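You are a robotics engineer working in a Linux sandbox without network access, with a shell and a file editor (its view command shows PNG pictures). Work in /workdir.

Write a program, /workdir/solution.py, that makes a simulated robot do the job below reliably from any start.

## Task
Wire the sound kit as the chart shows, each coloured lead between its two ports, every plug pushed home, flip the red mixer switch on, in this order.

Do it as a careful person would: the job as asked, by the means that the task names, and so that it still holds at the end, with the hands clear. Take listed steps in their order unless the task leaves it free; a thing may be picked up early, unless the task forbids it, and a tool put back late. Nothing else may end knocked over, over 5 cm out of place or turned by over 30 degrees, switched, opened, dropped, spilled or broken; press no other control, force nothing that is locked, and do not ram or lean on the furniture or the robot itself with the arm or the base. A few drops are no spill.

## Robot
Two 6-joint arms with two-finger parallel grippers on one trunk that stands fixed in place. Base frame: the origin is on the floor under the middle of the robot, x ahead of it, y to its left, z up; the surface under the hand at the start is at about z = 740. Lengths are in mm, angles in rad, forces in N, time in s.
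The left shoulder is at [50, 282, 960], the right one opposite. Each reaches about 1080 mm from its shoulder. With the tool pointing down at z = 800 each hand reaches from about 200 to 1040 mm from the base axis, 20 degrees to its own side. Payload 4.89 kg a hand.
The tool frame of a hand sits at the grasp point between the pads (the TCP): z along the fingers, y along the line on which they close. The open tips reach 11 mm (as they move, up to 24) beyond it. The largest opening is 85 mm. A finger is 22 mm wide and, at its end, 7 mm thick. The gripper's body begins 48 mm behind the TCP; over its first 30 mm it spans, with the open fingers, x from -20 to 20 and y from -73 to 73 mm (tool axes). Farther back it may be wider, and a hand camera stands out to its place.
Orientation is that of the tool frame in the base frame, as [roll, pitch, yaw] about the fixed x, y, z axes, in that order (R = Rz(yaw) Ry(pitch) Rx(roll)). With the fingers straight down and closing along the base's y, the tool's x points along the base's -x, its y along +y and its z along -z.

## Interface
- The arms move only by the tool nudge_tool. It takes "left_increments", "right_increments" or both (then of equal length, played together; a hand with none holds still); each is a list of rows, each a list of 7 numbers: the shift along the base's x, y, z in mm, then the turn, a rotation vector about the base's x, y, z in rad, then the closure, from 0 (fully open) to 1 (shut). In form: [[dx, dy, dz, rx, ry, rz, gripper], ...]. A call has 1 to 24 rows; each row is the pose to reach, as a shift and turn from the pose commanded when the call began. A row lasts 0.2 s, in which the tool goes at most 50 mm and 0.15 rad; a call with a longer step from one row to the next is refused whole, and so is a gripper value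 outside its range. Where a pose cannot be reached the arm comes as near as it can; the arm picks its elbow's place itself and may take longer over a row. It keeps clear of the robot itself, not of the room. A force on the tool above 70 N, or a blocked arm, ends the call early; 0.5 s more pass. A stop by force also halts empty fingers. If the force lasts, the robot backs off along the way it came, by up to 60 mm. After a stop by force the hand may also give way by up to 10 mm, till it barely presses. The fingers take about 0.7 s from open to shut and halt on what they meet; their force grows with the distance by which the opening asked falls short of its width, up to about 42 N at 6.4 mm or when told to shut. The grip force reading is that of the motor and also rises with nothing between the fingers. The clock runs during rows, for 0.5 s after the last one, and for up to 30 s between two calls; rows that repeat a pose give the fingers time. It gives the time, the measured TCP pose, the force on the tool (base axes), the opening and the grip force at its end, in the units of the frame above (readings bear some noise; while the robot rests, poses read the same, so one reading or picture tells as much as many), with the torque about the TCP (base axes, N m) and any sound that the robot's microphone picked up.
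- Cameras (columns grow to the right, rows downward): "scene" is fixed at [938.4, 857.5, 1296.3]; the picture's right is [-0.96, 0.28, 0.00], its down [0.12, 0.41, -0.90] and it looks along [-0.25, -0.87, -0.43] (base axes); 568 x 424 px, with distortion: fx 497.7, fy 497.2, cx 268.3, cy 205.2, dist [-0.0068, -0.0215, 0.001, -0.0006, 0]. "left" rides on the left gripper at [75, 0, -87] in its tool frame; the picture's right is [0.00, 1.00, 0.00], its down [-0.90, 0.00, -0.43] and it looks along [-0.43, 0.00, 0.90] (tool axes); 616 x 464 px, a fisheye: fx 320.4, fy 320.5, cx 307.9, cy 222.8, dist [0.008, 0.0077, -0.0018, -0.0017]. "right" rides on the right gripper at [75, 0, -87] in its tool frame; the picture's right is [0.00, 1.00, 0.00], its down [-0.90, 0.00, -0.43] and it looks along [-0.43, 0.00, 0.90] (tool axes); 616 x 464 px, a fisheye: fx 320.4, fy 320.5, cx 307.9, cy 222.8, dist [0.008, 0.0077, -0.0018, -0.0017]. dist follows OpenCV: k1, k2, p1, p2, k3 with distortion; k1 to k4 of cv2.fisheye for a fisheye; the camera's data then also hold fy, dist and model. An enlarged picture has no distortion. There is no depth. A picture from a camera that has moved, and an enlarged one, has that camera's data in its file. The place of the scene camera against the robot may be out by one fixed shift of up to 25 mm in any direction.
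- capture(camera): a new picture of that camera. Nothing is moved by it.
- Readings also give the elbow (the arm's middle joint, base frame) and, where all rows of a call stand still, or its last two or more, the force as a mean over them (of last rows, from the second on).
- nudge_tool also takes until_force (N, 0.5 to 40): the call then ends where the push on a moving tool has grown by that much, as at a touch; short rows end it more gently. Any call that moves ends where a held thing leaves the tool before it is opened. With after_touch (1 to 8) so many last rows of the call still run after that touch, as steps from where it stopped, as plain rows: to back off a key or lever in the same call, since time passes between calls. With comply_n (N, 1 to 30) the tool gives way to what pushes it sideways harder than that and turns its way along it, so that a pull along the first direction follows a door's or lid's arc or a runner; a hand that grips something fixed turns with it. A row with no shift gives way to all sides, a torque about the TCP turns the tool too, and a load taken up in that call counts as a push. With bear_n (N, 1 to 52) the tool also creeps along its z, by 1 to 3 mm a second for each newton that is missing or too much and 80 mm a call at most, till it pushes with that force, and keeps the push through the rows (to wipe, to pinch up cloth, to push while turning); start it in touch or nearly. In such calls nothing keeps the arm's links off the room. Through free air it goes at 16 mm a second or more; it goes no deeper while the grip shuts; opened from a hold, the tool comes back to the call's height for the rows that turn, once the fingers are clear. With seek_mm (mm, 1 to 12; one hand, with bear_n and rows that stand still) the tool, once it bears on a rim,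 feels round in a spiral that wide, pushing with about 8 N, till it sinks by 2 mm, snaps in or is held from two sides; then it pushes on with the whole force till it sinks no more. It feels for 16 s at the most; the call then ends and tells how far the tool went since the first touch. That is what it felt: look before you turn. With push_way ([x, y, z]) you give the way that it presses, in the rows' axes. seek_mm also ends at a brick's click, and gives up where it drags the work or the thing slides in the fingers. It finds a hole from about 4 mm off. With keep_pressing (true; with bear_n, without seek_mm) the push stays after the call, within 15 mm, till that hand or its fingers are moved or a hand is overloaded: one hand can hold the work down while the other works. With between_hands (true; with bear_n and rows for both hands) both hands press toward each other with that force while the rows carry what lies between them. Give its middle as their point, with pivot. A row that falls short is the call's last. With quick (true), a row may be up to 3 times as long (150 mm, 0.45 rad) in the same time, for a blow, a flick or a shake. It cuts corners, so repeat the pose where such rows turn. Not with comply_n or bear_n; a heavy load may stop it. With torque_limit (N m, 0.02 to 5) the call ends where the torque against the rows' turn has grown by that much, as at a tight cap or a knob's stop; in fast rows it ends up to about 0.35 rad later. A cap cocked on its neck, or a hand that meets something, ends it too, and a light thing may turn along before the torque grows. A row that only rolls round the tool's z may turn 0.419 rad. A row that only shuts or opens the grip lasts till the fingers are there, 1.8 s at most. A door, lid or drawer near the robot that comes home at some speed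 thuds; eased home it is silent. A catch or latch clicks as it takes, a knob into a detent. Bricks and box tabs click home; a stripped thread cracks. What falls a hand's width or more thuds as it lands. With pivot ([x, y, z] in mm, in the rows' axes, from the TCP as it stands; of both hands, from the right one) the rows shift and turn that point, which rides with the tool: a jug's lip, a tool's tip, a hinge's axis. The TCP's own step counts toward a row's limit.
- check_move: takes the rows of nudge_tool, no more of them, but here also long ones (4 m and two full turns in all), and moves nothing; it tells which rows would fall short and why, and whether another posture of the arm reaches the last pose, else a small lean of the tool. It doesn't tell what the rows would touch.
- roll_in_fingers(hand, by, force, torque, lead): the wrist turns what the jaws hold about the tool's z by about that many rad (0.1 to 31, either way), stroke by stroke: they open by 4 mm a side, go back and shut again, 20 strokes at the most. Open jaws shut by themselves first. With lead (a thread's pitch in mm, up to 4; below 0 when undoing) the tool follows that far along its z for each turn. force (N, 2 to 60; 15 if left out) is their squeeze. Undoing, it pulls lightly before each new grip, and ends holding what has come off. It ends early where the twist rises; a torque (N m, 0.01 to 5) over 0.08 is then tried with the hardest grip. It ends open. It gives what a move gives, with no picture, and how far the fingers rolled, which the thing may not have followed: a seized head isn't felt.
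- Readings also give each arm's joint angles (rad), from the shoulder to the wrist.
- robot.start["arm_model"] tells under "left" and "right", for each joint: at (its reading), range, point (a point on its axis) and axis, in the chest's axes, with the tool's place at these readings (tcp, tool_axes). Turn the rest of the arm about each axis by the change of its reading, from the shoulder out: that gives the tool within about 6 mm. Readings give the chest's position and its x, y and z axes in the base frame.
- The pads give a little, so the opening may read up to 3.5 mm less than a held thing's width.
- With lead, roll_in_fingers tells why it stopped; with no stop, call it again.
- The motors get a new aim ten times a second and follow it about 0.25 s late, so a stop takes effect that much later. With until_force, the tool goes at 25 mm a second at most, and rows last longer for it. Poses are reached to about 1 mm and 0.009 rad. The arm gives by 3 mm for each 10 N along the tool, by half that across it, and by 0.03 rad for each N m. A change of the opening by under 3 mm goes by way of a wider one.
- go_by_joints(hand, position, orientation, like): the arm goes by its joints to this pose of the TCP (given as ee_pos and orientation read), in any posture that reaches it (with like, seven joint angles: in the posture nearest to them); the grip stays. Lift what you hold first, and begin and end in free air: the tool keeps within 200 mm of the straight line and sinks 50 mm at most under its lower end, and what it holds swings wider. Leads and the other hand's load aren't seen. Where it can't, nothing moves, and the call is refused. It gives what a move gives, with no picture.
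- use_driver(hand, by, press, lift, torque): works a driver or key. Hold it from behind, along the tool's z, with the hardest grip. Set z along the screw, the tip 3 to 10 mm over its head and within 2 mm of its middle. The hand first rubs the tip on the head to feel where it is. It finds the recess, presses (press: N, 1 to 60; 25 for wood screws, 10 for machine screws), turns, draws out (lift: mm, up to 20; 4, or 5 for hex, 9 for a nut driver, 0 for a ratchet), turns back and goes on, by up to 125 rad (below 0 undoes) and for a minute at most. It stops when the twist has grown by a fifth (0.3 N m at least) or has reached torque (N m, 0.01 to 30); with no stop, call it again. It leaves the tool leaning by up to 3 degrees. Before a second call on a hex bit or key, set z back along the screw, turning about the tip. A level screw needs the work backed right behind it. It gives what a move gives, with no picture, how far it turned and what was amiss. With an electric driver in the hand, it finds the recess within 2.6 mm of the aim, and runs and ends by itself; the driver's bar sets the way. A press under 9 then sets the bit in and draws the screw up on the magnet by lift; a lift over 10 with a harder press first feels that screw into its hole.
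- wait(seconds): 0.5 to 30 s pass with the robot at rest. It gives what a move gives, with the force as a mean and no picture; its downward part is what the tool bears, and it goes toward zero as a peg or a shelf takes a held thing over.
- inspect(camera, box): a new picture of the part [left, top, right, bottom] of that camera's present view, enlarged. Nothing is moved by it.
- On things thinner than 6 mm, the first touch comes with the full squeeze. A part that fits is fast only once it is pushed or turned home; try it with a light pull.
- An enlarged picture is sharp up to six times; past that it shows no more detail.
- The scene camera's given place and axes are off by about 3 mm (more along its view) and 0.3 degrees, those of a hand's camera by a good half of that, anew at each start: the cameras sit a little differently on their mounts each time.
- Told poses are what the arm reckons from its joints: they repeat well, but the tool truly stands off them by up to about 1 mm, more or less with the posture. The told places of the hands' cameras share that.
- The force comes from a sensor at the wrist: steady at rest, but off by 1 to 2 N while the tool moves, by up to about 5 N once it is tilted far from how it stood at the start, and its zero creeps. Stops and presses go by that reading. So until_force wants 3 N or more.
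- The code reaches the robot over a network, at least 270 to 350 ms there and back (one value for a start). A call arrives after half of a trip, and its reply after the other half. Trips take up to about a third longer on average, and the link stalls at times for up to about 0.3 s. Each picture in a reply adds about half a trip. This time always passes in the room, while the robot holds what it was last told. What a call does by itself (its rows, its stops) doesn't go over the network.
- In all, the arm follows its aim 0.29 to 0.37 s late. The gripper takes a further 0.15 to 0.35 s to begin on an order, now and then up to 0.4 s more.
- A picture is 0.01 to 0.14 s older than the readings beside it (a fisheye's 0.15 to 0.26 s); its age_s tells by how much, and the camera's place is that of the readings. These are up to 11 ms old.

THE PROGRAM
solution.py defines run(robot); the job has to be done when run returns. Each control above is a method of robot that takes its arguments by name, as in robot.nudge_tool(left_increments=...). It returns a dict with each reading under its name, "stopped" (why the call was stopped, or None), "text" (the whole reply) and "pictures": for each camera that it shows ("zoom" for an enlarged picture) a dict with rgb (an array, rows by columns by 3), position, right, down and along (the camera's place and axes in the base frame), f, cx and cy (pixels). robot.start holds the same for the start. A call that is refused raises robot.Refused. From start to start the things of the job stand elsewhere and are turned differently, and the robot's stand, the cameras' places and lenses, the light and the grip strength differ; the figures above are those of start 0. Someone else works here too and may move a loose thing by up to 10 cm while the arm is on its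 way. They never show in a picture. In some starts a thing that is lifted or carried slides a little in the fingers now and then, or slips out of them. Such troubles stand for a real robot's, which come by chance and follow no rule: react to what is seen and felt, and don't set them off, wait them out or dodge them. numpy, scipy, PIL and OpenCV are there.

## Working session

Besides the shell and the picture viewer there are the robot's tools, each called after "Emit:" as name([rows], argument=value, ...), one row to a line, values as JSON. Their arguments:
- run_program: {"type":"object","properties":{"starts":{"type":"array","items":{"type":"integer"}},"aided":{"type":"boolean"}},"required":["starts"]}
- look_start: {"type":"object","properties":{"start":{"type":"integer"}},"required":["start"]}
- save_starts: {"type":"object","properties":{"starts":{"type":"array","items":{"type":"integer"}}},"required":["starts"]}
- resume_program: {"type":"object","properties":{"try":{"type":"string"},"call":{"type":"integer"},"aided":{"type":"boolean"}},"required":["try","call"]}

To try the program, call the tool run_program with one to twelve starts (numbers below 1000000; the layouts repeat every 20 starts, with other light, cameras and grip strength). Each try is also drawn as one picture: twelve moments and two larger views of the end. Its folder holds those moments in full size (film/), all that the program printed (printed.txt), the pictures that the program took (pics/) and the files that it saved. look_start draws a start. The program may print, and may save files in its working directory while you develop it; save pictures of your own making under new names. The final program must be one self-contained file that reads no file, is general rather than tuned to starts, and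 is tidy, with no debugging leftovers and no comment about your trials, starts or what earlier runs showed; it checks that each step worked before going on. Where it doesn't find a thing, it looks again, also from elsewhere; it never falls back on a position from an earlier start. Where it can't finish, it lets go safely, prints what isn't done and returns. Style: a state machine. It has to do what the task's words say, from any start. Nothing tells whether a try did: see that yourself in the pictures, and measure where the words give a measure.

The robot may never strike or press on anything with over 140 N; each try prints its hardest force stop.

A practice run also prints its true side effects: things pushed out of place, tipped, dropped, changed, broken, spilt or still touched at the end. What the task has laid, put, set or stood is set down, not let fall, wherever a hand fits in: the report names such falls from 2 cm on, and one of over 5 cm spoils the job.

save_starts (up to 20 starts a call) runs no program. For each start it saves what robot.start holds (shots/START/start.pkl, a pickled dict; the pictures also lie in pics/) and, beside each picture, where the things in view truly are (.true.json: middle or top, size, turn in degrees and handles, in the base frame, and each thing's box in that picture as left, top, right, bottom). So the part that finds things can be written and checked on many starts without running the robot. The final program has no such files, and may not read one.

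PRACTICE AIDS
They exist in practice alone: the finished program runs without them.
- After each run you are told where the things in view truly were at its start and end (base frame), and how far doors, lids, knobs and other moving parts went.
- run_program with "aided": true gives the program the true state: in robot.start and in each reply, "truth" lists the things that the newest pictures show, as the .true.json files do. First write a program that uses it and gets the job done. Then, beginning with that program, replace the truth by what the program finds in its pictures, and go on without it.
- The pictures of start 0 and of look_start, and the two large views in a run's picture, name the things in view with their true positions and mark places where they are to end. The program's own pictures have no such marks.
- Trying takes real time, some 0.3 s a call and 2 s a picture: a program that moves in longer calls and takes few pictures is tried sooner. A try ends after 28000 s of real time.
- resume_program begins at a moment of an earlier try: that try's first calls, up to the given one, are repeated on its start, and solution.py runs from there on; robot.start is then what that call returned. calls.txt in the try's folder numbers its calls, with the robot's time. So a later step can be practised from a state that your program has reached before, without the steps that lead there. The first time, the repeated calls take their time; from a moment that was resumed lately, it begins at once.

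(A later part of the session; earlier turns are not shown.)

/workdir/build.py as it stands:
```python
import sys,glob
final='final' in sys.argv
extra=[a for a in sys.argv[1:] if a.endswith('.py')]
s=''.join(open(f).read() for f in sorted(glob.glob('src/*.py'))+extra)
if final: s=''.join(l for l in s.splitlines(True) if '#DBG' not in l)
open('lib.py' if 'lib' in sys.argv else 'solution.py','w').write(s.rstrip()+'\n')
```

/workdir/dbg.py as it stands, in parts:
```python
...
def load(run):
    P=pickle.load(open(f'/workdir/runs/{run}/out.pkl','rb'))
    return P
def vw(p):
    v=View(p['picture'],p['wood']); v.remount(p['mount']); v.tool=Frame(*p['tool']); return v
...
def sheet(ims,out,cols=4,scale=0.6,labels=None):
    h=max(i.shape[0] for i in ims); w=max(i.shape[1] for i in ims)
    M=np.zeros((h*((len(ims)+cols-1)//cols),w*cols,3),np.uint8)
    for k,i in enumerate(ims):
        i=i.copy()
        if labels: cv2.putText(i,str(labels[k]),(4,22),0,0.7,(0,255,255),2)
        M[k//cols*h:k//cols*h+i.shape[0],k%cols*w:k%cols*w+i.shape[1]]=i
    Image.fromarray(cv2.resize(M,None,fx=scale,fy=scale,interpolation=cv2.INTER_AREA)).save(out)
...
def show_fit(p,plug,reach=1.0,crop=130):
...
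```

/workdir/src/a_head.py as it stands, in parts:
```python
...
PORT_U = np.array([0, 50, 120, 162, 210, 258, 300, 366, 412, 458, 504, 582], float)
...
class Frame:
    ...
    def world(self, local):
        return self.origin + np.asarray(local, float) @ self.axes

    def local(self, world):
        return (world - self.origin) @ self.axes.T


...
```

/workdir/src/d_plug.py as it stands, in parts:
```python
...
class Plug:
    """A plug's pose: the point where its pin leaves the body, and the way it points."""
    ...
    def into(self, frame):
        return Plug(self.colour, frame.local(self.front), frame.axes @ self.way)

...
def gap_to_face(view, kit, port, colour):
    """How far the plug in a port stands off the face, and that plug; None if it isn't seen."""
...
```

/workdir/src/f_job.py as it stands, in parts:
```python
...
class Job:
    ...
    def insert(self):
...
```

```bash
cd /workdir && cat src/c_kit.py
```

```text
# ---------------------------------------------------------------- the kit

def guess_kit(views):
    """A rough frame of the kit from its board: the patch of wood on which leads lie."""
    points = grid((100, 1300, 3), (-750, 750, 3), BOARD_Z)
    wood, leads = 0, 0
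    for view in views:
        rgb = cv2.GaussianBlur(view.rgb, (0, 0), 1)
        light = rgb.mean(-1) > 0.4 * np.percentile(rgb.mean(-1), 95)
        plain = np.linalg.norm(tint_of(rgb) - 1 / 3, axis=-1) < 0.055
        wood = wood + view.sample(points, (light & plain).astype(np.float32))
        for colour in ("green", "blue", "yellow"):
            leads = leads + view.sample(points, likeness(view.rgb, colour) * light)
    wood = ndimage.uniform_filter((wood > 1.5).astype(float), 7) > 0.6
    patches, count = ndimage.label(wood)
    if not count:
        return None
    near = ndimage.maximum_filter(patches, 7)
    board = points[patches == 1 + ndimage.sum(leads, near, range(1, count + 1)).argmax()]
    middle, size, angle = cv2.minAreaRect(board[:, :2].astype(np.float32))
    if not (400 < max(size) < 900 and 150 < min(size) < 450):
        return None
    angle = np.radians(angle + 90 * (size[0] > size[1]))
    middle, across = np.append(middle, BOARD_Z), np.array([np.cos(angle), np.sin(angle), 0])
    frame = Frame(middle, level_axes(across * np.sign(across @ middle)))
    return Frame(frame.world([-PORT_U[-1] / 2, 132, 0]), frame.axes)


def match_ports(view, guess):
    """The kit's frame from the pattern of rings in a view, or None."""
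    points = guess.world(grid((-250, 830, 1), 0, (-90, 150, 1)))
    radii = np.linalg.norm(grid((-14, 14, 1), (-14, 14, 1)), axis=-1)
    ring = ((radii > 3.5) & (radii < RING_RADIUS)).astype(np.float32)
    face = np.pad(yellowness(view.sample(points)), 14, mode="edge")
    score = cv2.matchTemplate(face, ring, cv2.TM_CCOEFF_NORMED)
    score *= cv2.matchTemplate(face, ring - ring.mean(), cv2.TM_CCORR) > 0.4 * ring.sum()
    peaks = (score == ndimage.maximum_filter(score, 15)) & (score > 0.5)
    rings = points[peaks][np.argsort(-score[peaks])[:30]]
    rings = view.onto_level(rings, guess.origin[2] + PORT_HEIGHT)[:, :2] @ [1, 1j]
    best, best_count = None, 7
    for a, b in itertools.permutations(rings, 2):
        for i, j in itertools.combinations(range(len(PORT_U)), 2):
            way = (b - a) / (PORT_U[j] - PORT_U[i])
            if j - i < 4 or abs(way - guess.axes[0, :2] @ [1, 1j]) > 0.5 or abs(abs(way) - 1) > 0.1:
                continue
            gaps = abs((a + way * (PORT_U - PORT_U[i]))[:, None] - rings)
            hit = gaps.min(1) < 4
            if hit.sum() > best_count:
                best, best_count = (PORT_U[hit], rings[gaps.argmin(1)[hit]]), hit.sum()
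    if best is None:
        return None
    way, first = np.polyfit(*best, 1)
    first = np.array([first.real, first.imag, guess.origin[2] + PORT_HEIGHT])
    first = view.position + (first - view.position) / abs(way)
    return Frame(first - PORT_HEIGHT * UP, level_axes(np.array([-way.imag, way.real, 0])))


def find_ring(view, expected, axes, least=0.7):
    """The middle of a port's ring in the plane of the face, or None."""
    face = Frame(expected, axes[[0, 2]])
    image = cv2.GaussianBlur(yellowness(view.rgb), (0, 0), 0.7 if view.fisheye else 1.2)
    angles = np.linspace(0, 2 * np.pi, 60, endpoint=False)
    spokes = np.stack([np.cos(angles), np.sin(angles)], -1)
    shifts = grid((-6, 6, 0.75), (-6, 6, 0.75)).reshape(-1, 1, 2)
    inner, outer = (view.sample(face.world(shifts + spokes * r), image)
                    for r in (RING_RADIUS - 1, RING_RADIUS + 1))
    middle = shifts[np.clip(inner - outer, 0, 2).sum(1).argmax(), 0]
    radii = RING_RADIUS + np.arange(-2, 2, 0.1)
    rays = view.sample(face.world(middle + spokes[:, None] * radii[:, None]), image)
    drop = ndimage.gaussian_filter1d(-np.gradient(rays, 0.1, axis=1), 2, axis=1)
    edges = middle + spokes * radii[drop.argmax(1), None]
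    edges = edges[rays[:, :8].mean(1) - rays[:, -8:].mean(1) > 0.6]
    if len(edges) < least * len(spokes):
        return None

    def misfit(x):
        return np.append(np.linalg.norm(edges - x[:2], axis=1) - x[2], x[2] - RING_RADIUS)

    fit = optimize.least_squares(misfit, [*middle, RING_RADIUS], loss="cauchy", f_scale=0.15)
    if np.sum(abs(fit.fun) < 0.4) < least * len(spokes):
        return None
    return face.world(fit.x[:2])


def adjust_kit(views, kit):
    """Fit the kit's frame, each port's place and the camera's mount to rings in many views."""
    rings = []
    for index, view in enumerate(views):
        for port, u in enumerate(PORT_U):
            expected = kit.world([u, 0, PORT_HEIGHT])
            sight = expected - view.position
            if np.linalg.norm(sight) < 330 and unit(sight) @ kit.axes[1] > 0.45:
                middle = find_ring(view, expected, kit.axes)
                if middle is not None:
                    rings.append((index, port, view.axes @ unit(middle - view.position)))
    if len(rings) < 15 or len({PORT_DEVICE[ring[1]] for ring in rings}) < 4:
        return None
    which, port, seen = (np.array(column) for column in zip(*rings))
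    positions = np.array([view.position for view in views])[which]
    axes = np.array([view.axes for view in views])[which]
    # Mount shift and turn, kit shift and turn, each device's play, each view's arm error.
    spread = np.concatenate([[2.0, 2.0, 4.0], [0.003] * 3, [20.0] * 3, [0.05], [0.7, 0.7, 0.003] * 4,
                             [0.2] * 3 * len(views)])

    def unpack(x):
        x = x * spread
        frame = Frame(kit.origin + x[6:9], kit.axes @ turn(x[9] * UP).T)
        play = x[10:22].reshape(4, 3)[PORT_DEVICE]
        lever = PORT_U - (np.bincount(PORT_DEVICE, PORT_U) / np.bincount(PORT_DEVICE))[PORT_DEVICE]
        ports = np.stack([PORT_U + play[:, 0], play[:, 1] + play[:, 2] * lever,
                          np.full(len(PORT_U), PORT_HEIGHT)], -1)
        return x[:6], frame, frame.world(ports), x[22:].reshape(-1, 3)

    def misfit(x):
        mount, _, ports, errors = unpack(x)
        sight = np.einsum("kij,kj->ki", axes, ports[port] - positions - errors[which]) - mount[:3]
        return np.append((unit(sight @ turn(mount[3:])) - seen) / 0.0007, x)

    fit = optimize.least_squares(misfit, np.zeros(len(spread)), loss="soft_l1", f_scale=2.0)
    log('  adjust', len(rings), np.std(fit.fun[:3 * len(rings)]).round(2), (fit.x * spread)[:6].round(4))  #DBG
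    if np.median(abs(fit.fun[:3 * len(rings)])) > 2:
        return None
    return unpack(fit.x)[:3]


def wood_tint(view, kit):
    """The board's colour in this light, as shares of red, green and blue."""
    rgb = view.sample(kit.world(grid((0, 580, 5), (-180, -30, 5), 0))).reshape(-1, 3) * WOOD
    return np.median(tint_of(rgb[rgb.sum(1) >= np.median(rgb.sum(1))]), 0)


def read_chart(view, kit):
    """The two ports that each colour joins in the chart's diagram, or None.

    Its lines leave the twelve ports at the kit's own spacing. The white line does not stand
    out on the paper: it joins the two ports that no coloured line leaves.
    """
    colours = [colour for colour in TINT if colour != "white"]
    gaps = list(itertools.combinations(range(len(PORT_U)), 2))
    wall, votes = grid((-50, 630, 0.5), 250, (-20, 400, 1)), collections.Counter()
    for slant in (0, -0.02, 0.02):
        rgb = view.sample(kit.world(wall + slant * wall[..., :1] * UP))
        paint = np.array([likeness(rgb, colour) for colour in colours]) * (rgb.mean(-1) > 8)
        paint = ndimage.uniform_filter(paint, (1, 3, 3))
        for row in np.moveaxis(paint, 2, 0):
            stubs = []
            for colour, line in zip(colours, row):
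                runs = [run for run, in ndimage.find_objects(ndimage.label(line > 0.4)[0])]
                stubs += [((run.start + run.stop) / 2, colour) for run in runs
                          if run.stop - run.start < 20]
            if sorted(colour for _, colour in stubs) != sorted(colours * 2):
                continue
            places, order = zip(*sorted(stubs))
            misfits = [np.polyfit(places, np.delete(PORT_U, gap), 2, full=True)[1][0]
                       for gap in gaps]
            if min(misfits) < 150:
                order = list(order)
                for port in gaps[np.argmin(misfits)]:
                    order.insert(port, "white")
                votes[tuple(order)] += 1
    log('  chart', votes)  #DBG
    if not votes or max(votes.values()) < max(3, 0.8 * sum(votes.values())):
        return None
    return list(votes.most_common(1)[0][0])


def find_rocker(views, kit):
    """The middle of the mixer's red rocker and how it rises to the right, or None."""
    local = grid((100, 330, 1.2), (10, 90, 1.2), (68, 105, 1.2))
    seen = [view.sample(kit.world(local)) for view in views]
    red = [likeness(rgb, "red") * rgb[..., 0] for rgb in seen]
    solid = np.all([paint > max(0.4 * np.percentile(paint, 99.5), 15) for paint in red], 0)
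    blobs, count = ndimage.label(solid)
    if not count:
        return None
    points = local[blobs == 1 + np.bincount(blobs[solid] - 1).argmax()]
    log('  rocker', len(points), points.mean(0).round(1), points.min(0).round(1), points.max(0).round(1), np.polyfit(points[:, 0], points[:, 2], 1)[0].round(3))  #DBG
    if not 20 < np.ptp(points[:, 0]) < 45:
        return None
    return kit.world(points.mean(0)), np.polyfit(points[:, 0], points[:, 2], 1)[0]
```

```bash
cd /workdir && cat src/d_plug.py src/e_hand.py
```

```text
# ---------------------------------------------------------------- plugs and leads

class Plug:
    """A plug's pose: the point where its pin leaves the body, and the way it points."""

    def __init__(self, colour, front, way):
        self.colour, self.front, self.way = colour, np.array(front, float), unit(way)
        self.radius, self.pin = RADIUS[colour], PIN[colour]

    def at(self, along):
        return self.front + np.multiply.outer(along, self.way)

    def frame(self):
        right = unit(np.cross(self.way, UP))
        return Frame(self.front, np.array([right, self.way, np.cross(right, self.way)]))

    def into(self, frame):
        return Plug(self.colour, frame.local(self.front), frame.axes @ self.way)

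    def out_of(self, frame):
        return Plug(self.colour, frame.world(self.front), self.way @ frame.axes)

    def distance(self, points, first=-BODY - BOOT, last=0.0):
        along = np.clip((points - self.front) @ self.way, first, last)
        return np.linalg.norm(points - self.at(along), axis=-1)


def lead_place(view, kit, colour):
    """About where along the row a lead lies."""
    local = grid((-40, 640, 2), (-190, -30, 2), 4)
    paint = likeness(view.sample(kit.world(local)), colour)
    cord = np.maximum(paint - ndimage.grey_opening(paint, 11), 0).sum(1)
    return local[ndimage.gaussian_filter1d(cord, 20, mode="constant").argmax(), 0, 0]


def spot_plugs(view, kit, colour, hidden):
    """What looks like a lying plug of this colour, as (score, plug), the best first."""
    radius = RADIUS[colour]
    points = kit.world(grid((-150, 740, 1.5), (-380, 0, 1.5), radius))
    rgb = view.sample(points)
    paint = likeness(rgb, colour)
    for plug in hidden:
        paint[plug_shadow(view, plug, points)] = 0
    light = rgb.mean(-1)
    dark = np.clip(1.4 - 2 * light / (cv2.blur(light, (15, 15)) + 1), 0, 1)
    offsets = grid((-39, 39, 1.5), (-39, 39, 1.5))
    angles, scores = np.radians(np.arange(0, 360, 10)), []
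    for angle in angles:
        along = offsets @ [np.sin(angle), np.cos(angle)]
        side = abs(offsets @ [np.cos(angle), -np.sin(angle)])
        body, flanks, nose, boot, cord = ((part / part.sum()).astype(np.float32) for part in (
            (abs(along) < 14) & (side < radius - 0.5),
            (abs(along) < 14) & (abs(side - radius - 5) < 2),
            (abs(along - 24) < 4) & (side < radius),
            (abs(along + 22) < 3) & (side < 3),
            (abs(along + 34) < 5) & (side < 2.5)))
        score = cv2.filter2D(paint, -1, body - 0.6 * flanks - 0.4 * nose - 0.2 * boot)
        ends = cv2.filter2D(dark, -1, boot) + cv2.filter2D(paint, -1, cord)
        scores.append(score * (0.6 + 0.25 * ends))
    best, angle = np.max(scores, 0), angles[np.argmax(scores, 0)]
    peaks = np.argwhere((best == ndimage.maximum_filter(best, 15)) & (best > 0.3))
    plugs = []
    for i, j in sorted(peaks, key=lambda peak: -best[tuple(peak)])[:4]:
        way = np.array([np.sin(angle[i, j]), np.cos(angle[i, j]), 0]) @ kit.axes
        plugs.append((best[i, j], Plug(colour, points[i, j] + way * BODY / 2, way)))
        log('   spot', colour, kit.local(plugs[-1][1].front).round(), np.degrees(angle[i, j]).round(), best[i, j].round(2))  #DBG
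    return plugs


def plug_shadow(view, plug, points):
    """Which of these points of a level plane lie behind the plug's body in the view."""
    return plug.distance(view.onto_level(points, plug.front[2]), -BODY - 4, 8) < plug.radius + 6


def outline(plug, eye):
    """Points on the body's outline as seen from eye, in its own frame, and the way out at each."""
    x, along, z = plug.frame().local(eye)
    facing, half = np.arctan2(z, x), np.arccos(min(plug.radius / np.hypot(x, z), 1))
    sight = np.array([x, along, z])

    def rim(angles, radius, place):
        return np.stack([radius * np.cos(angles), place + 0 * angles, radius * np.sin(angles)], -1)

    points, outward = [], []
    for angle in (facing - half, facing + half):
        places = np.linspace(2 - BODY, -2, 12)
        points.append(rim(np.full(12, angle), plug.radius, places))
        outward.append(rim(np.full(12, angle), 1, 0))
    arc = np.linspace(-1.15, 1.15, 13)
    for place, end in ((0, 1), (-BODY, -1)):
        end_shows = (along - place) * end > 0
        angles = facing + (np.pi + arc[abs(arc) > 0.6] if end_shows else arc)
        points.append(rim(angles, plug.radius - 0.2, place - 0.1 * end))
        normal = np.cross(sight - points[-1], rim(angles + np.pi / 2, 1, 0))
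        outward.append(unit(normal) * np.sign(normal[:, 1:2] * end + 1e-9))
        if end_shows and end < 0:
            points.append(rim(facing + arc[2:-2], BOOT_RADIUS, place))
            normal = np.cross(sight - points[-1], rim(facing + arc[2:-2] + np.pi / 2, 1, 0))
            outward.append(-unit(normal) * np.sign(normal[:, 1:2] + 1e-9))
    return np.vstack(points), np.vstack(outward)


def find_edges(view, plug, reach):
    """Points of the outline, whether each shows an edge within reach, that edge and its normal."""
    frame = plug.frame()
    points, outward = outline(plug, view.position)
    step, margin = 0.1, 20
    ticks = np.arange(-reach - margin * step, reach + (margin + 0.5) * step, step)
    across = unit(np.cross(outward, points - frame.local(view.position)))
    rays = points[:, None] + ticks[:, None] * outward[:, None]
    rgb = np.mean([view.sample(frame.world(rays + shift * across[:, None]))
                   for shift in (-0.4, -0.2, 0, 0.2, 0.4)], 0)
    slope = np.linalg.norm(ndimage.gaussian_filter1d(np.sqrt(rgb + 4), 2, 1, order=1), axis=-1)
    slope = slope[:, margin:-margin] / step
    paint = ndimage.uniform_filter1d(likeness(rgb, plug.colour), 12, 1)
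    border = paint[:, margin - 13:-margin - 13] * (1 - 0.85 * paint[:, margin + 11:11 - margin])
    peak = slope == ndimage.maximum_filter1d(slope, 7, 1)
    peak[:, [0, -1]] = False
    score = peak * (slope > 0.5) * np.sqrt(np.minimum(slope, 3)) * (border + 0.25 / reach ** 2)
    edge = ticks[margin + score.argmax(1)]
    return (points, score.max(1) > 0.2, frame.world(points + edge[:, None] * outward),
            outward @ frame.axes)


def fit_plug(views, start, spread, reach=5.0, held=False):
    """The plug's pose from its outline, and the share of it that the pictures bear out.

    spread: how far it may be from start to the right, ahead, up, in yaw and in pitch.
    Between the pads only the ends of the body show.
    """
    base, spread, x = start.frame(), np.array(spread, float), np.zeros(5)

    def posed(x):
        right, ahead, up, yaw, pitch = x * spread
        way = np.array([np.sin(yaw) * np.cos(pitch), np.cos(yaw) * np.cos(pitch), np.sin(pitch)])
        middle = np.array([right, ahead - BODY / 2, up])
        return Plug(start.colour, middle + way * BODY / 2, way).out_of(base)

    for reach in (reach, reach * 0.6, 1.6, 1.1, 0.9):
        parts = [find_edges(view, posed(x), reach) for view in views]
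        eyes = np.vstack([np.tile(view.position, (len(part[0]), 1))
                          for view, part in zip(views, parts)])
        points, found, edges, outward = (np.concatenate(column) for column in zip(*parts))
        ends = (points[:, 1] > -1) | (points[:, 1] < 1 - BODY)
        found &= ends | (not held)
        sight = unit(edges - eyes)
        normals = unit(outward - sight * np.sum(outward * sight, 1, keepdims=True))

        def gaps(x):
            return np.sum((posed(x).frame().world(points) - edges) * normals, 1)

        def misfit(x):
            gap = gaps(x)[found] / (0.15 + 0.12 * reach)
            return np.append(np.sign(gap) * np.sqrt(np.log1p(gap ** 2)), x)

        x = optimize.least_squares(misfit, x, max_nfev=15).x
    plug, agree = posed(x), found & (abs(gaps(x)) < 0.45)
    skin = plug.frame().world(grid((-3, 3, 3), (4 - BODY, -3, 2), plug.radius - 1))
    painted = np.mean([likeness(view.sample(skin), plug.colour) for view in views])
    return plug, min(agree[ends].mean(), 1 if held else agree[~ends].mean(), 2 * painted)


def pale_ground(view, distance):
    """Where the picture shows broad white or grey, against which a white lead is lost."""
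    small = cv2.resize(view.rgb, None, fx=0.25, fy=0.25, interpolation=cv2.INTER_AREA)
    tint = tint_of(small)
    size = int(18 * view.focal[0] / distance / 4) | 1
    disc = cv2.getStructuringElement(cv2.MORPH_ELLIPSE, (size, size))
    pale = cv2.morphologyEx((tint[..., 2] - tint[..., 0] > 0.04).astype(np.float32),
                            cv2.MORPH_OPEN, disc)
    return cv2.resize(cv2.dilate(pale, np.ones((5, 5))), view.rgb.shape[1::-1])


def find_clutter(views, plug, board_z):
    """Points around a plug where all views, the first from above, show another lead."""
    local = grid((-56, 56, 2), (-110, 44, 2), (3, 41, 2)).reshape(-1, 3)
    points = Frame([*plug.front[:2], board_z], level_axes(plug.way)).world(local)
    seen = [view.sample(points) for view in views]
    solid = np.zeros(len(points), bool)
    for colour in TINT:
        like = [likeness(rgb, colour) for rgb in seen]
        if colour == "white":
            pale = [view.sample(points, pale_ground(view, np.linalg.norm(view.position - plug.front)))
                    for view in views]
            like = [like[0] - pale[0], *np.maximum(like[1:], pale[1:])]
        shown = np.min(like, 0) > 0.4
        if colour == plug.colour:
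            shown &= (abs(local[:, 0]) > plug.radius + 6) & (local[:, 1] > -BODY - BOOT)
        solid |= shown
    return points[solid & (plug.distance(points, -BODY - BOOT, plug.pin) > plug.radius + 2)]


def gap_to_face(view, kit, port, colour):
    """How far the plug in a port stands off the face, and that plug; None if it isn't seen."""
    ring = find_ring(view, port, kit.axes, 0.3)
    face = port if ring is None else view.onto_level(ring, port[2])
    fits = []
    for out in (0, 7, 14, 21):
        start = Plug(colour, face - out * kit.axes[1], kit.axes[1])
        fits.append(fit_plug([view], start, [1, 3, 0.2, 0.02, 0.01], 4))
        if fits[-1][1] > 0.6:
            break
    plug, share = max(fits, key=lambda fit: fit[1])
    gap = (face - plug.front) @ kit.axes[1]
    log(f'  gap #{view.index} {colour} {gap:.1f} share {share:.2f} ring', None if ring is None else (kit.axes @ (face - port)).round(1))  #DBG
    return (gap, plug) if share > 0.35 else None


# ---------------------------------------------------------------- the hand

class Hand:
    """One arm, with the pose that it was last told kept in step with its readings."""

    def __init__(self, robot, side):
        self.robot, self.side, self.sounds = robot, side, ""
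        self.read(robot.start)
        self.aim, self.aim_axes, self.opening = self.position, self.axes, min(self.width, 85.0)
        camera, tool = View(robot.start["pictures"][side]), Frame(self.position, self.axes.T)
        self.camera = Frame(tool.local(camera.position), camera.axes @ self.axes)
        self.lens, self.mount_error, self.wood = camera, np.zeros(6), WOOD

    def read(self, reply):
        self.position = np.array(reply[self.side + "_ee_pos"], float)
        self.axes = Rotation.from_euler("xyz", reply[self.side + "_orientation"]).as_matrix()
        self.force = np.array(reply[self.side + "_wrist_force"], float)
        self.width = reply[self.side + "_grip_width"]
        self.sounds += "".join(line for line in reply["text"].splitlines() if "heard" in line)
        self.reply = reply  #DBG

    def rows(self, poses):
        """The argument that stands for poses of (position, axes, opening) in a call."""
        rows = [[*(position - self.aim), *Rotation.from_matrix(axes @ self.aim_axes.T).as_rotvec(),
                 1 - opening / 85] for position, axes, opening in poses]
        return {self.side + "_increments": np.array(rows).tolist()}

    def send(self, poses, **options):
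        """Play poses; False if the call was stopped."""
        reply = self.robot.nudge_tool(**self.rows(poses), **options)
        self.read(reply)
        CALLS[0] += 1  #DBG
        self.aim, self.aim_axes, self.opening = poses[-1]
        if reply["stopped"]:
            self.aim, self.aim_axes = self.position, self.axes
            if not options: log('  STOP', reply["stopped"])  #DBG
        elif np.linalg.norm(self.force) < 4:
            lag = Rotation.from_matrix(self.axes @ self.aim_axes.T).as_rotvec()
            if np.linalg.norm(self.position - self.aim) > 2: log('  LAG', (self.position - self.aim).round(1))  #DBG
            part = 1.0 if np.linalg.norm(self.position - self.aim) > 5 else 0.3
            self.aim = self.aim + part * (self.position - self.aim)
            self.aim_axes = turn(part * lag) @ self.aim_axes
        return not reply["stopped"]

    def move(self, *path, opening=None, step=35.0, rest=2, **options):
        """Go through points, or pairs of point and axes; False if stopped on the way."""
        opening = self.opening if opening is None else opening
        poses, last, last_axes = [], self.aim, self.aim_axes
        for goal in path or [self.aim]:
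            point, point_axes = goal if isinstance(goal, tuple) else (goal, last_axes)
            twist = Rotation.from_matrix(point_axes @ last_axes.T).as_rotvec()
            count = int(max(np.linalg.norm(point - last) / step,
                            np.linalg.norm(twist) / min(0.14, step / 150))) + 1
            poses += [(last + (point - last) * part, turn(twist * part) @ last_axes, opening)
                      for part in np.arange(1, count + 1) / count]
            last, last_axes = point, point_axes
        poses += [poses[-1]] * rest
        return all(self.send(poses[i:i + 24], **options) for i in range(0, len(poses), 24))

    def can_reach(self, point, axes):
        reply = self.robot.check_move(**self.rows([(point, axes, self.opening)]))
        log('  check_move', {k: v for k, v in reply.items() if k != 'pictures'})  #DBG
        return True

    def tool(self):
        return Frame(self.position, self.axes.T)

    def grip(self, opening):
        return self.move(opening=opening, rest=4)

    def seek(self, way, force):
        self.send([(self.aim, self.aim_axes, self.opening)] * 3, bear_n=force, seek_mm=5,
                  push_way=way.tolist())
        self.aim, self.aim_axes = self.position, self.axes

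    def look(self, at=None, half=80):
        """A picture from the hand's camera; enlarged about a point if one is given."""
        if at is None:
            reply = self.robot.capture(camera=self.side)
        else:
            seen = self.camera.local(self.tool().local(at))
            size = np.array(self.lens.rgb.shape[1::-1])
            x, y = np.clip(self.lens.pixels_of(seen), half, size - half).astype(int).tolist()
            reply = self.robot.inspect(camera=self.side,
                                       box=[x - half, y - half, x + half, y + half])
        picture = reply["pictures"][self.side if at is None else "zoom"]
        view = View(picture, self.wood)
        axes = self.camera.axes.T @ view.axes
        view.tool = Frame(view.position - self.camera.origin @ axes, axes)
        view.remount(self.mount_error)
        view.index = len(PICS); CALLS[0] += 1  #DBG
        PICS.append(dict(picture=picture, wood=self.wood, mount=self.mount_error, tool=(view.tool.origin, axes), state=TAG[0], truth=reply.get('truth')))  #DBG
        return view


PICS, TAG, CALLS = [], [''], [0]  #DBG
```

```bash
cd /workdir && cat src/f_job.py && cat dbg.py && cat tmp/t11.py
```

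```text
# ---------------------------------------------------------------- the job

TILT = 20.0                     # lean of the fingers, which keeps the gripper off the devices
GRIP_BACK, GRIP_HEIGHT = 26.0, 27.5     # the TCP behind a plug's front and over the board
CARRY_HEIGHT, SAFE_HEIGHT = 54.0, 130.0
PARKED = np.array([330.0, -480.0, 1120.0])


def report(job, what, plug, view, share):  #DBG
    k = job.kit; w = k.axes @ plug.way  #DBG
    line = f'  {what} #{view.index} {plug.colour} {k.local(plug.front).round(1)} yaw {np.degrees(np.arctan2(w[0], w[1])):.1f} pitch {np.degrees(np.arcsin(w[2])):.1f} share {share:.2f}'  #DBG
    ts = [t for t in PICS[view.index]['truth'] or [] if t['name'] == plug.colour + ' plug']  #DBG
    if ts:  #DBG
        c = plug.at((plug.pin - 40) / 2); t = min(ts, key=lambda t: np.linalg.norm(t['centre'] - c))  #DBG
        line += f" | err {(k.axes @ (c - t['centre'])).round(1)} tilt {t.get('tilt')}"  #DBG
    PICS[view.index].update(kit=(k.origin, k.axes), plug=(plug.colour, plug.front, plug.way), what=what)  #DBG
    log(line)  #DBG


class Job:
    """The state machine: each state does one step, checks it and gives the next state."""

    def __init__(self, robot):
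        self.robot, self.hand = robot, Hand(robot, "left")
        self.kit = self.ports = self.wiring = self.order = None
        self.places, self.home, self.tries = {}, {}, collections.Counter()
        self.port = self.plug = self.held = None
        self.switched_on = False

    def run(self):
        state = self.find_kit
        while state:
            TAG[0] = state.__name__; log(f'{self.hand.reply["clock"]:.0f}', TAG[0], self.port, len(PICS), CALLS[0])  #DBG
            state = state()

    # ------------------------------------------------------------ helpers

    def may_try(self, what, times):
        self.tries[what] += 1
        return self.tries[what] <= times

    def facing(self, yaw=0.0, tilt=TILT):
        return tool_axes(turn(UP * np.radians(yaw)) @ self.kit.axes[1], tilt)

    def height(self, point):
        return point[2] - self.kit.origin[2]

    def above(self, point, height):
        return np.array([*point[:2], self.kit.origin[2] + height])

    def travel(self, to, axes, opening=85.0, height=SAFE_HEIGHT):
        """Take the empty hand somewhere, over the top of everything."""
        hand = self.hand
        if self.height(hand.aim) < height - 35:
            hand.move(self.above(hand.aim, height), rest=0)
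        path = [self.above(hand.aim, height)] if self.height(hand.aim) < height - 5 else []
        path += [(self.above(to, height), axes)] if self.height(to) < height - 5 else []
        return hand.move(*path, (to, axes), opening=opening, step=45, rest=3)

    def grasp_pose(self, plug):
        point = plug.at(-GRIP_BACK)
        return self.above(point, max(GRIP_HEIGHT, self.height(point) + 17)), tool_axes(plug.way, TILT)

    def pose_for(self, front):
        """The tool's pose that puts the held plug's front there, pointing into the kit."""
        axes = self.facing(0, np.degrees(np.arcsin(self.held.way[2])))
        return front - axes @ self.held.front, axes

    # ------------------------------------------------------------ states

    def find_kit(self):
        hand = self.hand
        Hand(self.robot, "right").move(PARKED, step=45, rest=0)
        self.kit = guess_kit([View(p) for p in self.robot.start["pictures"].values()])
        self.travel(self.kit.world([291, -130, 200]), self.facing())
        view = hand.look()
        self.kit = match_ports(view, self.kit)
        hand.wood = wood_tint(view, self.kit)
        views = [hand.look()]
        for u, n, yaw, tilt in [(545, -90, -30, 20), (430, -90, 35, 20), (330, -110, 0, 0),
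                                (250, -70, 0, 45), (140, -100, -30, 25), (25, -90, 25, 20)]:
            self.travel(self.kit.world([u + 72 * np.tan(np.radians(yaw)), n, SAFE_HEIGHT]),
                        self.facing(yaw, tilt))
            views.append(hand.look(self.kit.world([u, 0, PORT_HEIGHT]), 130))
        hand.mount_error, self.kit, self.ports = adjust_kit(views, self.kit)
        self.places = {colour: lead_place(views[0], self.kit, colour) for colour in TINT}
        log('  places', self.places)  #DBG
        return self.read_chart

    def read_chart(self):
        self.travel(self.kit.world([290, -100, 300]), self.facing(0, 65))
        self.wiring = read_chart(self.hand.look(self.kit.world([290, 230, 160]), 150), self.kit)

        def turn_of(colour):
            """Each lead moves into room that those before it have left."""
            goal = np.mean([u for u, c in zip(PORT_U, self.wiring) if c == colour])
            return -goal if goal > self.places[colour] else goal

        self.order = sorted(TINT, key=turn_of)
        return self.choose_plug

    def choose_plug(self):
        left = [port for port in range(len(PORT_U)) if port not in self.home]
        if not left:
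            return self.check_wiring
        colour = min((self.wiring[port] for port in left), key=self.order.index)
        ports = [port for port in left if self.wiring[port] == colour]
        if not self.may_try(colour, 8):
            return self.finish
        place = np.clip(self.places[colour], 60, 540)
        self.travel(self.kit.world([place, -110, 170]), self.facing(0, 5))
        spots = spot_plugs(self.hand.look(), self.kit, colour, self.home.values())
        plugs = [plug for score, plug in spots[:len(ports)] if score > 0.7 * spots[0][0]]
        if not plugs:
            return self.choose_plug
        places = [self.kit.local(plug.front)[0] for plug in plugs]
        self.places[colour] = np.mean(places)
        if np.mean(PORT_U[ports]) > self.places[colour]:
            self.plug, self.port = plugs[np.argmax(places)], ports[-1]
        else:
            self.plug, self.port = plugs[np.argmin(places)], ports[0]
        return self.measure_plug

    def measure_plug(self):
        hand, plug = self.hand, self.plug
        point, axes = self.grasp_pose(plug)
        right, ahead, _ = level_axes(plug.way)
        views = []
        for side, forth, up in [(-40, -5, 75), (40, 25, 75), (0, 0, 55)]:
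            self.travel(point + side * right + forth * ahead + up * UP, axes,
                        height=80 if views else SAFE_HEIGHT)
            views.append(hand.look(plug.at(-BODY / 2), 110))
        self.plug, share = fit_plug(views, plug, [5, 5, 4, 0.2, 0.15])
        report(self, 'lying', self.plug, views[-1], share)  #DBG
        return self.grasp if share > 0.35 else self.choose_plug

    def grasp(self):
        hand, plug = self.hand, self.plug
        point, axes = self.grasp_pose(plug)
        hand.move((point + 45 * UP, axes), opening=2 * plug.radius + 13, rest=4)
        down = hand.move(point, step=5, until_force=8)
        log('  down', down, hand.force.round(1), (hand.position - point).round(1))  #DBG
        hand.grip(0)
        log('  grasp', hand.width, hand.force.round(1))  #DBG
        if abs(hand.width - 2 * plug.radius) > 1.2:
            hand.grip(2 * plug.radius + 13)
            return self.choose_plug
        held = plug.into(hand.tool())
        self.held = Plug(plug.colour, held.front * [1, 0, 1], held.way * [1, 0, 1])
        return self.carry

    def carry(self):
        hand, kit = self.hand, self.kit
        port, into = self.ports[self.port], kit.axes[1]
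        point, axes = self.pose_for(self.above(port - 62 * into, CARRY_HEIGHT))
        hand.move(hand.aim + UP * (CARRY_HEIGHT - self.height(self.plug.front)), (point, axes),
                  point + (PORT_HEIGHT - CARRY_HEIGHT) * UP, step=20, rest=3)
        log('  carried', hand.width, hand.force.round(1))  #DBG
        if hand.width < 2 * self.plug.radius - 3:
            return self.choose_plug
        return self.insert

    def insert(self):
        hand, kit = self.hand, self.kit
        port, into = self.ports[self.port], kit.axes[1]
        view = hand.look(self.held.out_of(hand.tool()).at(0), 85)
        plug, share = fit_plug([view], self.held.out_of(view.tool), [0.3, 1.5, 0.8, 0.01, 0.12],
                               3, held=True)
        report(self, 'held', plug, view, share)  #DBG
        log('  slid', (plug.into(view.tool).at(-20) - self.held.at(-20)).round(1), (plug.into(view.tool).way - self.held.way).round(3))  #DBG
        self.held = plug.into(view.tool)
        ring = find_ring(view, port, kit.axes, 0.5)
        log('  ring', None if ring is None else (kit.axes @ (ring - port)).round(1))  #DBG
        if ring is not None:
            port = ring
        point, axes = self.pose_for(port)
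        hand.sounds = ""
        hand.move((point - (plug.pin + 5) * into, axes), step=15, rest=2)
        ok = hand.move(point - (plug.pin - 8) * into, step=1.0, until_force=7, rest=0)
        log('  entry', ok, (kit.axes @ (hand.position - point)).round(1), (kit.axes @ hand.force).round(1))  #DBG
        if (hand.position - point) @ into < 3 - plug.pin:
            hand.seek(into, 15)
            log('  seek', (kit.axes @ (hand.position - point)).round(1), (kit.axes @ hand.force).round(1), hand.reply['stopped'])  #DBG
        if (hand.position - point) @ into > 5 - plug.pin:
            hand.move(hand.aim + into * ((point - hand.aim) @ into + 5), step=3, rest=2)
            for _ in range(7):
                push = -hand.force @ into
                log('  push', (kit.axes @ (hand.position - point)).round(1), (kit.axes @ hand.force).round(1), hand.sounds)  #DBG
                if push > (9 if "snap" in hand.sounds else 22):
                    break
                hand.move(hand.aim + 1.5 * into, rest=1)
        hand.move(hand.aim + into * ((hand.position - hand.aim) @ into + 1), rest=1)
        hand.grip(2 * plug.radius + 10)
        hand.move(hand.aim + 45 * UP - 10 * into, step=15, rest=3)
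        view = hand.look(port - 15 * into, 70)
        plug, share = fit_plug([view], Plug(plug.colour, port, into), [1, 3, 0.2, 0.02, 0.01], 4)
        report(self, 'home', plug, view, share)  #DBG
        if share > 0.35:
            self.home[self.port] = plug
        return self.choose_plug

    def check_wiring(self):
        kit = self.kit
        for ports in ([11, 10, 9], [8, 7, 6], [5, 4, 3], [2, 1, 0]):
            middle = self.ports[ports].mean(0)
            self.travel(middle + [0, -20, 100] @ kit.axes, self.facing())
            view = self.hand.look(middle - 15 * kit.axes[1], 150)
            for port in ports:
                plug, share = fit_plug([view], Plug(self.wiring[port], self.ports[port], kit.axes[1]),
                                       [1, 3, 0.2, 0.02, 0.01], 4)
                report(self, 'check', plug, view, share)  #DBG
        return self.switch_on

    def switch_on(self):
        hand, kit = self.hand, self.kit
        views = []
        for n, z, tilt in [(-70, SAFE_HEIGHT, 45), (40, 160, 15)]:
            self.travel(kit.world([260, n, z]), self.facing(0, tilt))
            views.append(hand.look(kit.world([260, 45, 85]), 110))
        rocker = find_rocker(views, kit)
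        if rocker is None:
            return self.finish
        middle, slope = rocker
        self.switched_on = slope < -0.05
        if self.switched_on or not self.may_try("switch", 3):
            return self.finish
        point = middle + [15, 2, 26.3] @ kit.axes
        hand.move((point + 25 * UP, self.facing()), opening=0, rest=6)
        hand.sounds = ""
        ok = hand.move(point - 6 * UP, step=1.5, until_force=10)
        log('  press', ok, (hand.position - point).round(1), hand.force.round(1), hand.sounds)  #DBG
        hand.move(point + 40 * UP)
        return self.switch_on

    def finish(self):
        self.travel(self.kit.world([290, -200, 300]), self.facing())
        return None


def run(robot):
    try:  #DBG
        Job(robot).run()
    finally:  #DBG
        pickle.dump(PICS, open('out.pkl', 'wb'))  #DBG
import sys; sys.path.insert(0,'/workdir')
from lib import *
from PIL import Image
np.set_printoptions(linewidth=200,suppress=True)
def load(run):
    P=pickle.load(open(f'/workdir/runs/{run}/out.pkl','rb'))
    return P
def vw(p):
    v=View(p['picture'],p['wood']); v.remount(p['mount']); v.tool=Frame(*p['tool']); return v
def img(p,gain=None):
    im=p['picture']['rgb'].astype(np.float32)
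    if gain: im=255*(im/255)**gain
    return np.ascontiguousarray(im.clip(0,255).astype(np.uint8))
def dots(im,px,c,r=1):
    for x,y in px.reshape(-1,2):
        if abs(x)<5000 and abs(y)<5000: cv2.circle(im,(int(round(x*8)),int(round(y*8))),r*8,c,-1,cv2.LINE_AA,3)
def sheet(ims,out,cols=4,scale=0.6,labels=None):
    h=max(i.shape[0] for i in ims); w=max(i.shape[1] for i in ims)
    M=np.zeros((h*((len(ims)+cols-1)//cols),w*cols,3),np.uint8)
    for k,i in enumerate(ims):
        i=i.copy()
        if labels: cv2.putText(i,str(labels[k]),(4,22),0,0.7,(0,255,255),2)
        M[k//cols*h:k//cols*h+i.shape[0],k%cols*w:k%cols*w+i.shape[1]]=i
    Image.fromarray(cv2.resize(M,None,fx=scale,fy=scale,interpolation=cv2.INTER_AREA)).save(out)
if __name__=='__main__':
    P=load(sys.argv[1]); idx=[int(a) for a in sys.argv[4:]]
    sheet([img(P[i],0.7) for i in idx],'/workdir/tmp/m.png',int(sys.argv[2]),float(sys.argv[3]),[f"{i} {P[i]['state']}" for i in idx])
def kit_of(P):
    import io,contextlib
    with contextlib.redirect_stdout(io.StringIO()):
        vs=[View(p['picture'],p['wood']) for p in P if p['state']=='find_kit']
        if 'kit' in P[-1] and P[-1]['kit'] is not None: return Frame(*P[-1]['kit'])
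def show_fit(p,plug,reach=1.0,crop=130):
    v=vw(p); im=img(p,0.7); im=cv2.resize(im,None,fx=2,fy=2,interpolation=cv2.INTER_CUBIC)
    pts,found,edges,_=find_edges(v,plug,reach)
    f=lambda q: v.project(q)*2+0.5
    dots(im,f(plug.frame().world(pts)),(0,255,255),1)
    dots(im,f(edges[found]),(255,0,255),2); dots(im,f(edges[~found]),(255,0,0),1)
    x,y=f(plug.at(-12)).astype(int); c=crop*2
    im=np.pad(im,((c,c),(c,c),(0,0))); return np.ascontiguousarray(im[y:y+2*c,x:x+2*c])
import sys; sys.path.insert(0,'.')
from dbg import *
import time
def cmap(plug,pts,bz):
    g=Frame([*plug.front[:2],bz],level_axes(plug.way)); l=g.local(pts)
    im=np.zeros((340,260,3),np.uint8)+40
    cv2.rectangle(im,(130-14,120),(130+14,180),(90,90,90),-1)
    for x,y,z in l[np.argsort(l[:,2])]:
        c=cv2.applyColorMap(np.uint8([[z*5]]),cv2.COLORMAP_JET)[0,0][::-1]
        cv2.circle(im,(int(130+2*x),int(120-2*y)),1,tuple(int(a) for a in c),-1)
    return im
ims=[];lab=[]
for run in sys.argv[1:]:
    P=load(run); n=0
    for i,p in enumerate(P):
        if p.get('what')=='lying' and n<12:
            n+=1
            plug=Plug(*p['plug']); bz=p['kit'][0][2]; t=time.time()
            pts=find_clutter([vw(P[j]) for j in (i-2,i-1,i)],plug,bz)
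            ims.append(cmap(plug,pts,bz)); lab.append(f'{i} {plug.colour[:3]} {len(pts)}')
print(time.time()-t)
sheet(ims,'tmp/m.png',12,0.5,lab)
```

```bash
cd /workdir && python3 build.py lib && ls runs runs/011* | head -80 && time python3 tmp/t11.py 011_start1 011_start2 011_start3
```

```text
runs:
002_start14
003_start0
004_start0
005_start0
006_start0
006_start1
006_start14
006_start18
006_start2
006_start3
006_start4
006_start5
006_start6
006_start7
006_start8
006_start9
007_start0
008_start0
008_start18
008_start3
008_start5
008_start7
008_start8
009_start0
010_start1
010_start2
010_start3
010_start4
010_start5
010_start6
011_start1
011_start2
011_start3
011_start4
011_start5
011_start6
012_start3

runs/011_start1:
calls.txt
film
film.png
out.pkl
pics
printed.txt
solution.py

runs/011_start2:
calls.txt
film
film.png
out.pkl
pics
printed.txt
solution.py

runs/011_start3:
calls.txt
film
film.png
out.pkl
pics
printed.txt
solution.py

runs/011_start4:
calls.txt
film
film.png
out.pkl
pics
printed.txt
solution.py

runs/011_start5:
calls.txt
film
film.png
out.pkl
10.914960145950317
real	2m52.469s
user	2m59.287s
sys	0m0.899s
```

View /workdir/start0/pics/000_scene.png

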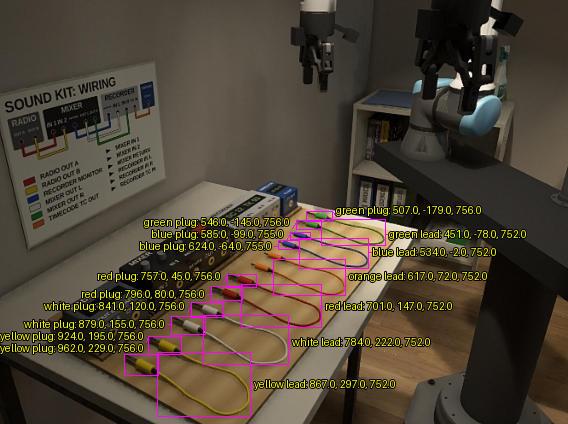

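View /workdir/tmp/m.png

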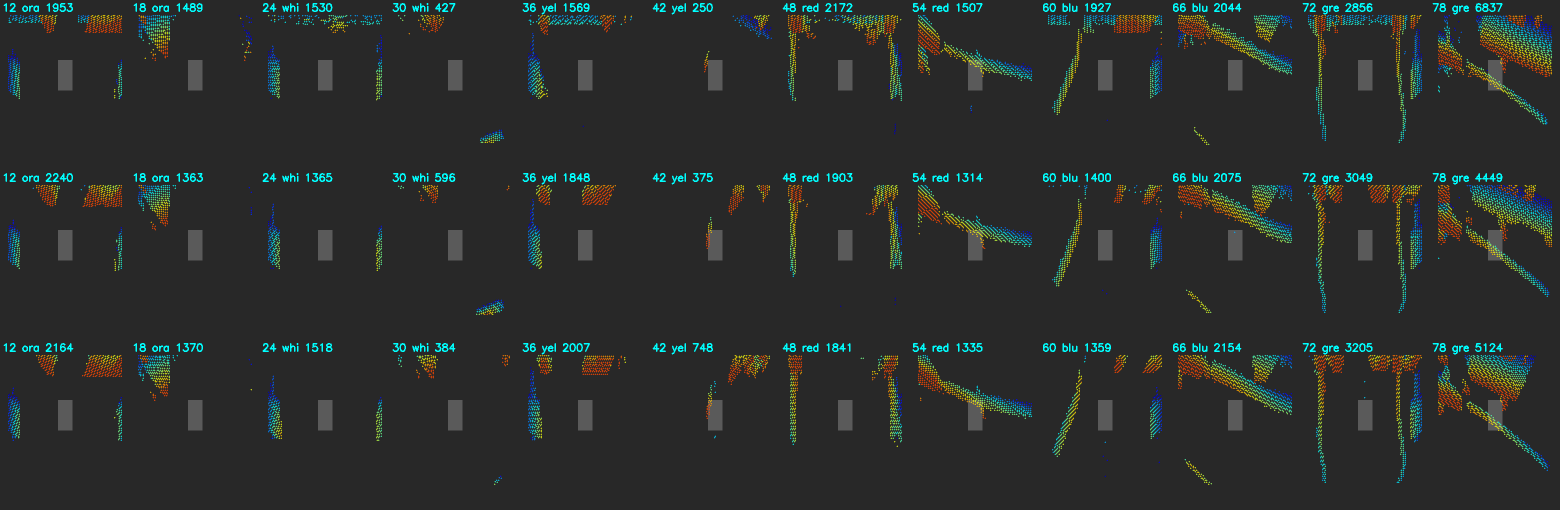

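```bash
cd /workdir && free -m && uptime && ps aux --sort=-%cpu | head -5
```

```text
               total        used        free      shared  buff/cache   available
Mem:            3984         269        3795          13          87        3715
Swap:              0           0           0
 10:26:25 up  3:02,  0 users,  load average: 0.08, 0.02, 0.00
USER       PID %CPU %MEM    VSZ   RSS TTY      STAT START   TIME COMMAND
root         1  0.3  0.3  67112 14712 ?        S<Ll 07:23   0:36 /process_api --firecracker-init --addr 0.0.0.0:2024 --max-ws-buffer-size 32768 --block-local-connections --log-vsock-port 5002 --control-vsock-port 5001 --listen-vsock-port 2024 --tcp-readiness-only --auth-required
root        43  0.0  0.0      0     0 ?        SN   07:23   0:00 [khugepaged]
```

```bash
cd /workdir
cat > tmp/t12.py <<'E'
import sys; sys.path.insert(0,'.')
from dbg import *
import time, lib
lib.log=lambda *a:None
W=['red','yellow','red','yellow','blue','white','green','blue','white','green','orange','orange']
for run in sys.argv[1:]:
    P=load(run); out=[]; out2=[]; t=time.time(); n=0
    for i,p in enumerate(P):
        if p.get('what') in('home','check'):
            kit=Frame(*p['kit']); v=vw(p); v.index=i
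            u=kit.local(p['plug'][1])[0]; k=np.argmin(abs(PORT_U-u))
            for port in ([k] if p['what']=='home' else [k+2,k+1,k]):
                r=gap_to_face(v,kit,kit.world([PORT_U[port],0,32]),W[port]); n+=1
                (out if p['what']=='home' else out2).append(f"{port}:{'None' if r is None else round(r[0],1)}")
    print(run,'home ',' '.join(out)); print('     check',' '.join(out2), round((time.time()-t)/n,2))
    del P
E
python3 tmp/t12.py 011_start1 011_start2 011_start3 011_start4 011_start5 011_start6; grep -h "push\|home" runs/011_start1/printed.txt | tail -30
```

```text
011_start1 home  11:-0.1 10:-0.2 8:-0.1 5:0.9 3:0.7 1:-0.3 0:0.7 2:-0.4 4:-0.0 7:-0.5 6:0.2
     check  0.07
011_start2 home  11:-0.2 10:-0.4 8:-0.2 5:-0.4 3:-0.4 1:-0.5 0:0.4 2:-0.5 4:-0.3 7:-0.5 6:-0.5 9:None 9:-0.6
     check 11:2.6 10:-0.1 9:-0.4 8:0.0 7:0.1 6:0.2 5:0.2 4:0.3 3:0.0 2:0.3 1:-0.2 0:1.1 0.06
011_start3 home  11:-0.5 10:-0.7 8:-0.3 5:-0.3 3:-0.2 1:-0.4 0:-0.4 2:-0.3 4:-0.3 7:-0.5 6:-0.4 9:2.3
     check 11:0.5 10:-2.5 9:2.5 8:0.0 7:0.1 6:0.1 5:0.2 4:0.3 3:-1.3 2:0.4 1:0.1 0:-0.1 0.05
011_start4 home  11:-0.3 10:-0.5 8:-0.2 5:-0.2 3:-0.1 1:-0.4 0:-0.5 2:-0.5 4:-0.5 7:-0.2 6:-0.5 9:2.3
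     check 11:-0.9 10:5.5 9:2.3 8:-0.0 7:0.2 6:-0.1 5:0.1 4:0.0 3:-1.6 2:-0.2 1:0.0 0:-0.0 0.06
011_start5 home  11:-0.3 10:0.7 8:-0.3 5:-0.4 3:0.2 1:-0.3 0:-0.0 2:1.1 4:0.6 7:0.1 6:1.4
     check  0.05
011_start6 home  11:-0.2 10:-0.3 8:-0.4 5:-0.4 3:-0.0 1:-0.5 0:-0.4 2:-0.5 4:-0.3 7:-0.4 6:-0.5 9:2.3
     check 11:0.2 10:-2.6 9:2.4 8:-0.1 7:-0.1 6:-0.1 5:0.1 4:-0.0 3:0.1 2:0.1 1:-0.0 0:-0.1 0.05
  push [0.1 2.2 0.1] [ -0.7 -11.3   3. ] heard: snap
  home #14 orange [581.7   1.4  32.1] yaw -0.1 pitch 0.4 share 0.96
  push [ 0.6  2.3 -0.1] [ 1.4 -9.7  3.8] heard: snap
  home #20 orange [503.9   1.2  32. ] yaw 0.1 pitch 0.2 share 0.96
  push [-0.2  1.9  0.5] [  0.1 -12.9   2.1] heard: snap
  home #26 white [411.6   1.5  32.2] yaw -0.1 pitch 0.5 share 1.00 | err [0.1 0.7 0.1] tilt 90
  push [0.3 1.1 1. ] [  2.2 -16.9   2.9] 
  push [0.3 2.1 1. ] [  2.1 -17.7   4.4] heard: snap
  home #32 white [258.1   0.3  32.4] yaw 0.0 pitch 0.6 share 1.00 | err [0.1 0.3 0.4] tilt 91
  push [-0.3  2.4 -0.5] [ 2.8 -9.4  1.9] heard: snap
  home #38 yellow [161.5   0.8  32.3] yaw 0.3 pitch 0.5 share 0.96 | err [-0.4  0.3  0.2] tilt 91
  push [-0.2  1.9  0.1] [ 0.9 -8.5  2.1] heard: snap
  push [-0.4  2.9  0.2] [  2.1 -12.    2.8] heard: snap
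  home #44 yellow [49.2  2.1 32.4] yaw 0.4 pitch 0.1 share 0.96 | err [0.4 1.3 0.4] tilt 90
  push [ 0.   2.5 -0.5] [ 3.5 -9.   2.1] heard: snap
  home #50 red [-1.   0.8 32.5] yaw 0.1 pitch 0.1 share 1.00 | err [-0.3  0.6  0.5] tilt 90
  push [ 0.3  2.6 -0.2] [ 0.4 -9.   1.6] heard: snap
  push [ 0.2  3.5 -0.5] [  3.2 -13.3   3.6] heard: snap
  home #56 red [119.6   2.1  32.6] yaw 0.1 pitch -0.4 share 1.00 | err [0.1 0.6 0.7] tilt 89
  push [ 0.1  3.  -0.1] [-0.  -9.5  2.4] heard: snap
  home #62 blue [209.6   1.6  32.7] yaw 0.4 pitch 0.0 share 1.00 | err [0.1 0.5 0.7] tilt 90
  push [0.3 2.8 0.2] [ 1.2 -9.   2.3] heard: snap
  home #68 blue [365.5   1.8  32.6] yaw -0.1 pitch -0.2 share 0.96 | err [-0.1  1.1  0.7] tilt 90
  push [0.3 2.3 0. ] [ 2.1 -9.5  0.6] heard: snap
  home #74 green [299.4   1.3  32.6] yaw -0.1 pitch 0.1 share 1.00 | err [-0.4  0.2  0.6] tilt 90
```

```bash
cd /workdir && cat > tmp/t13.py <<'E'
import sys; sys.path.insert(0,'.')
from dbg import *
# collect the in-hand pictures into one small file
out=[]
for run in ['009_start0']+[f'011_start{i}' for i in range(1,7)]:
    P=load(run)
    for i,p in enumerate(P):
        if p.get('what')=='held': out.append(dict(p,run=run,i=i))
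    del P
pickle.dump(out,open('tmp/held.pkl','wb'))
for p in out[::6]:
    v=vw(p); h=Plug(*p['plug']).into(v.tool); print(p['run'],p['i'],h.colour,h.front.round(1),h.way.round(3))
ims=[show_fit(p,Plug(*p['plug']),crop=200) for p in out[12:18]]
sheet(ims,'tmp/m.png',3,0.55)
E
python3 tmp/t13.py
```

```text
011_start1 13 orange [-17.3   0.4  29. ] [-0.943 -0.001  0.332]
011_start1 49 red [-18.6   0.5  27.7] [-0.946  0.002  0.323]
011_start2 19 orange [-17.8   0.2  29.2] [-0.943  0.008  0.334]
011_start2 55 red [-17.9  -0.2  28.7] [-0.943 -0.006  0.333]
011_start3 13 orange [-16.9  -1.3  29.5] [-0.942 -0.003  0.335]
011_start3 49 red [-16.9  -1.3  28.4] [-0.94  -0.002  0.341]
011_start4 13 orange [-17.2  -0.3  29.7] [-0.941 -0.003  0.339]
011_start4 49 red [-17.6  -0.3  28.2] [-0.943  0.001  0.334]
011_start5 13 orange [-18.5   1.4  29.1] [-0.94   0.001  0.342]
011_start5 49 red [-18.4   1.5  29. ] [-0.938  0.007  0.346]
011_start6 19 orange [-17.    0.5  29.1] [-0.935  0.002  0.355]
011_start6 55 red [-17.4   0.5  28.4] [-0.942 -0.     0.334]
```

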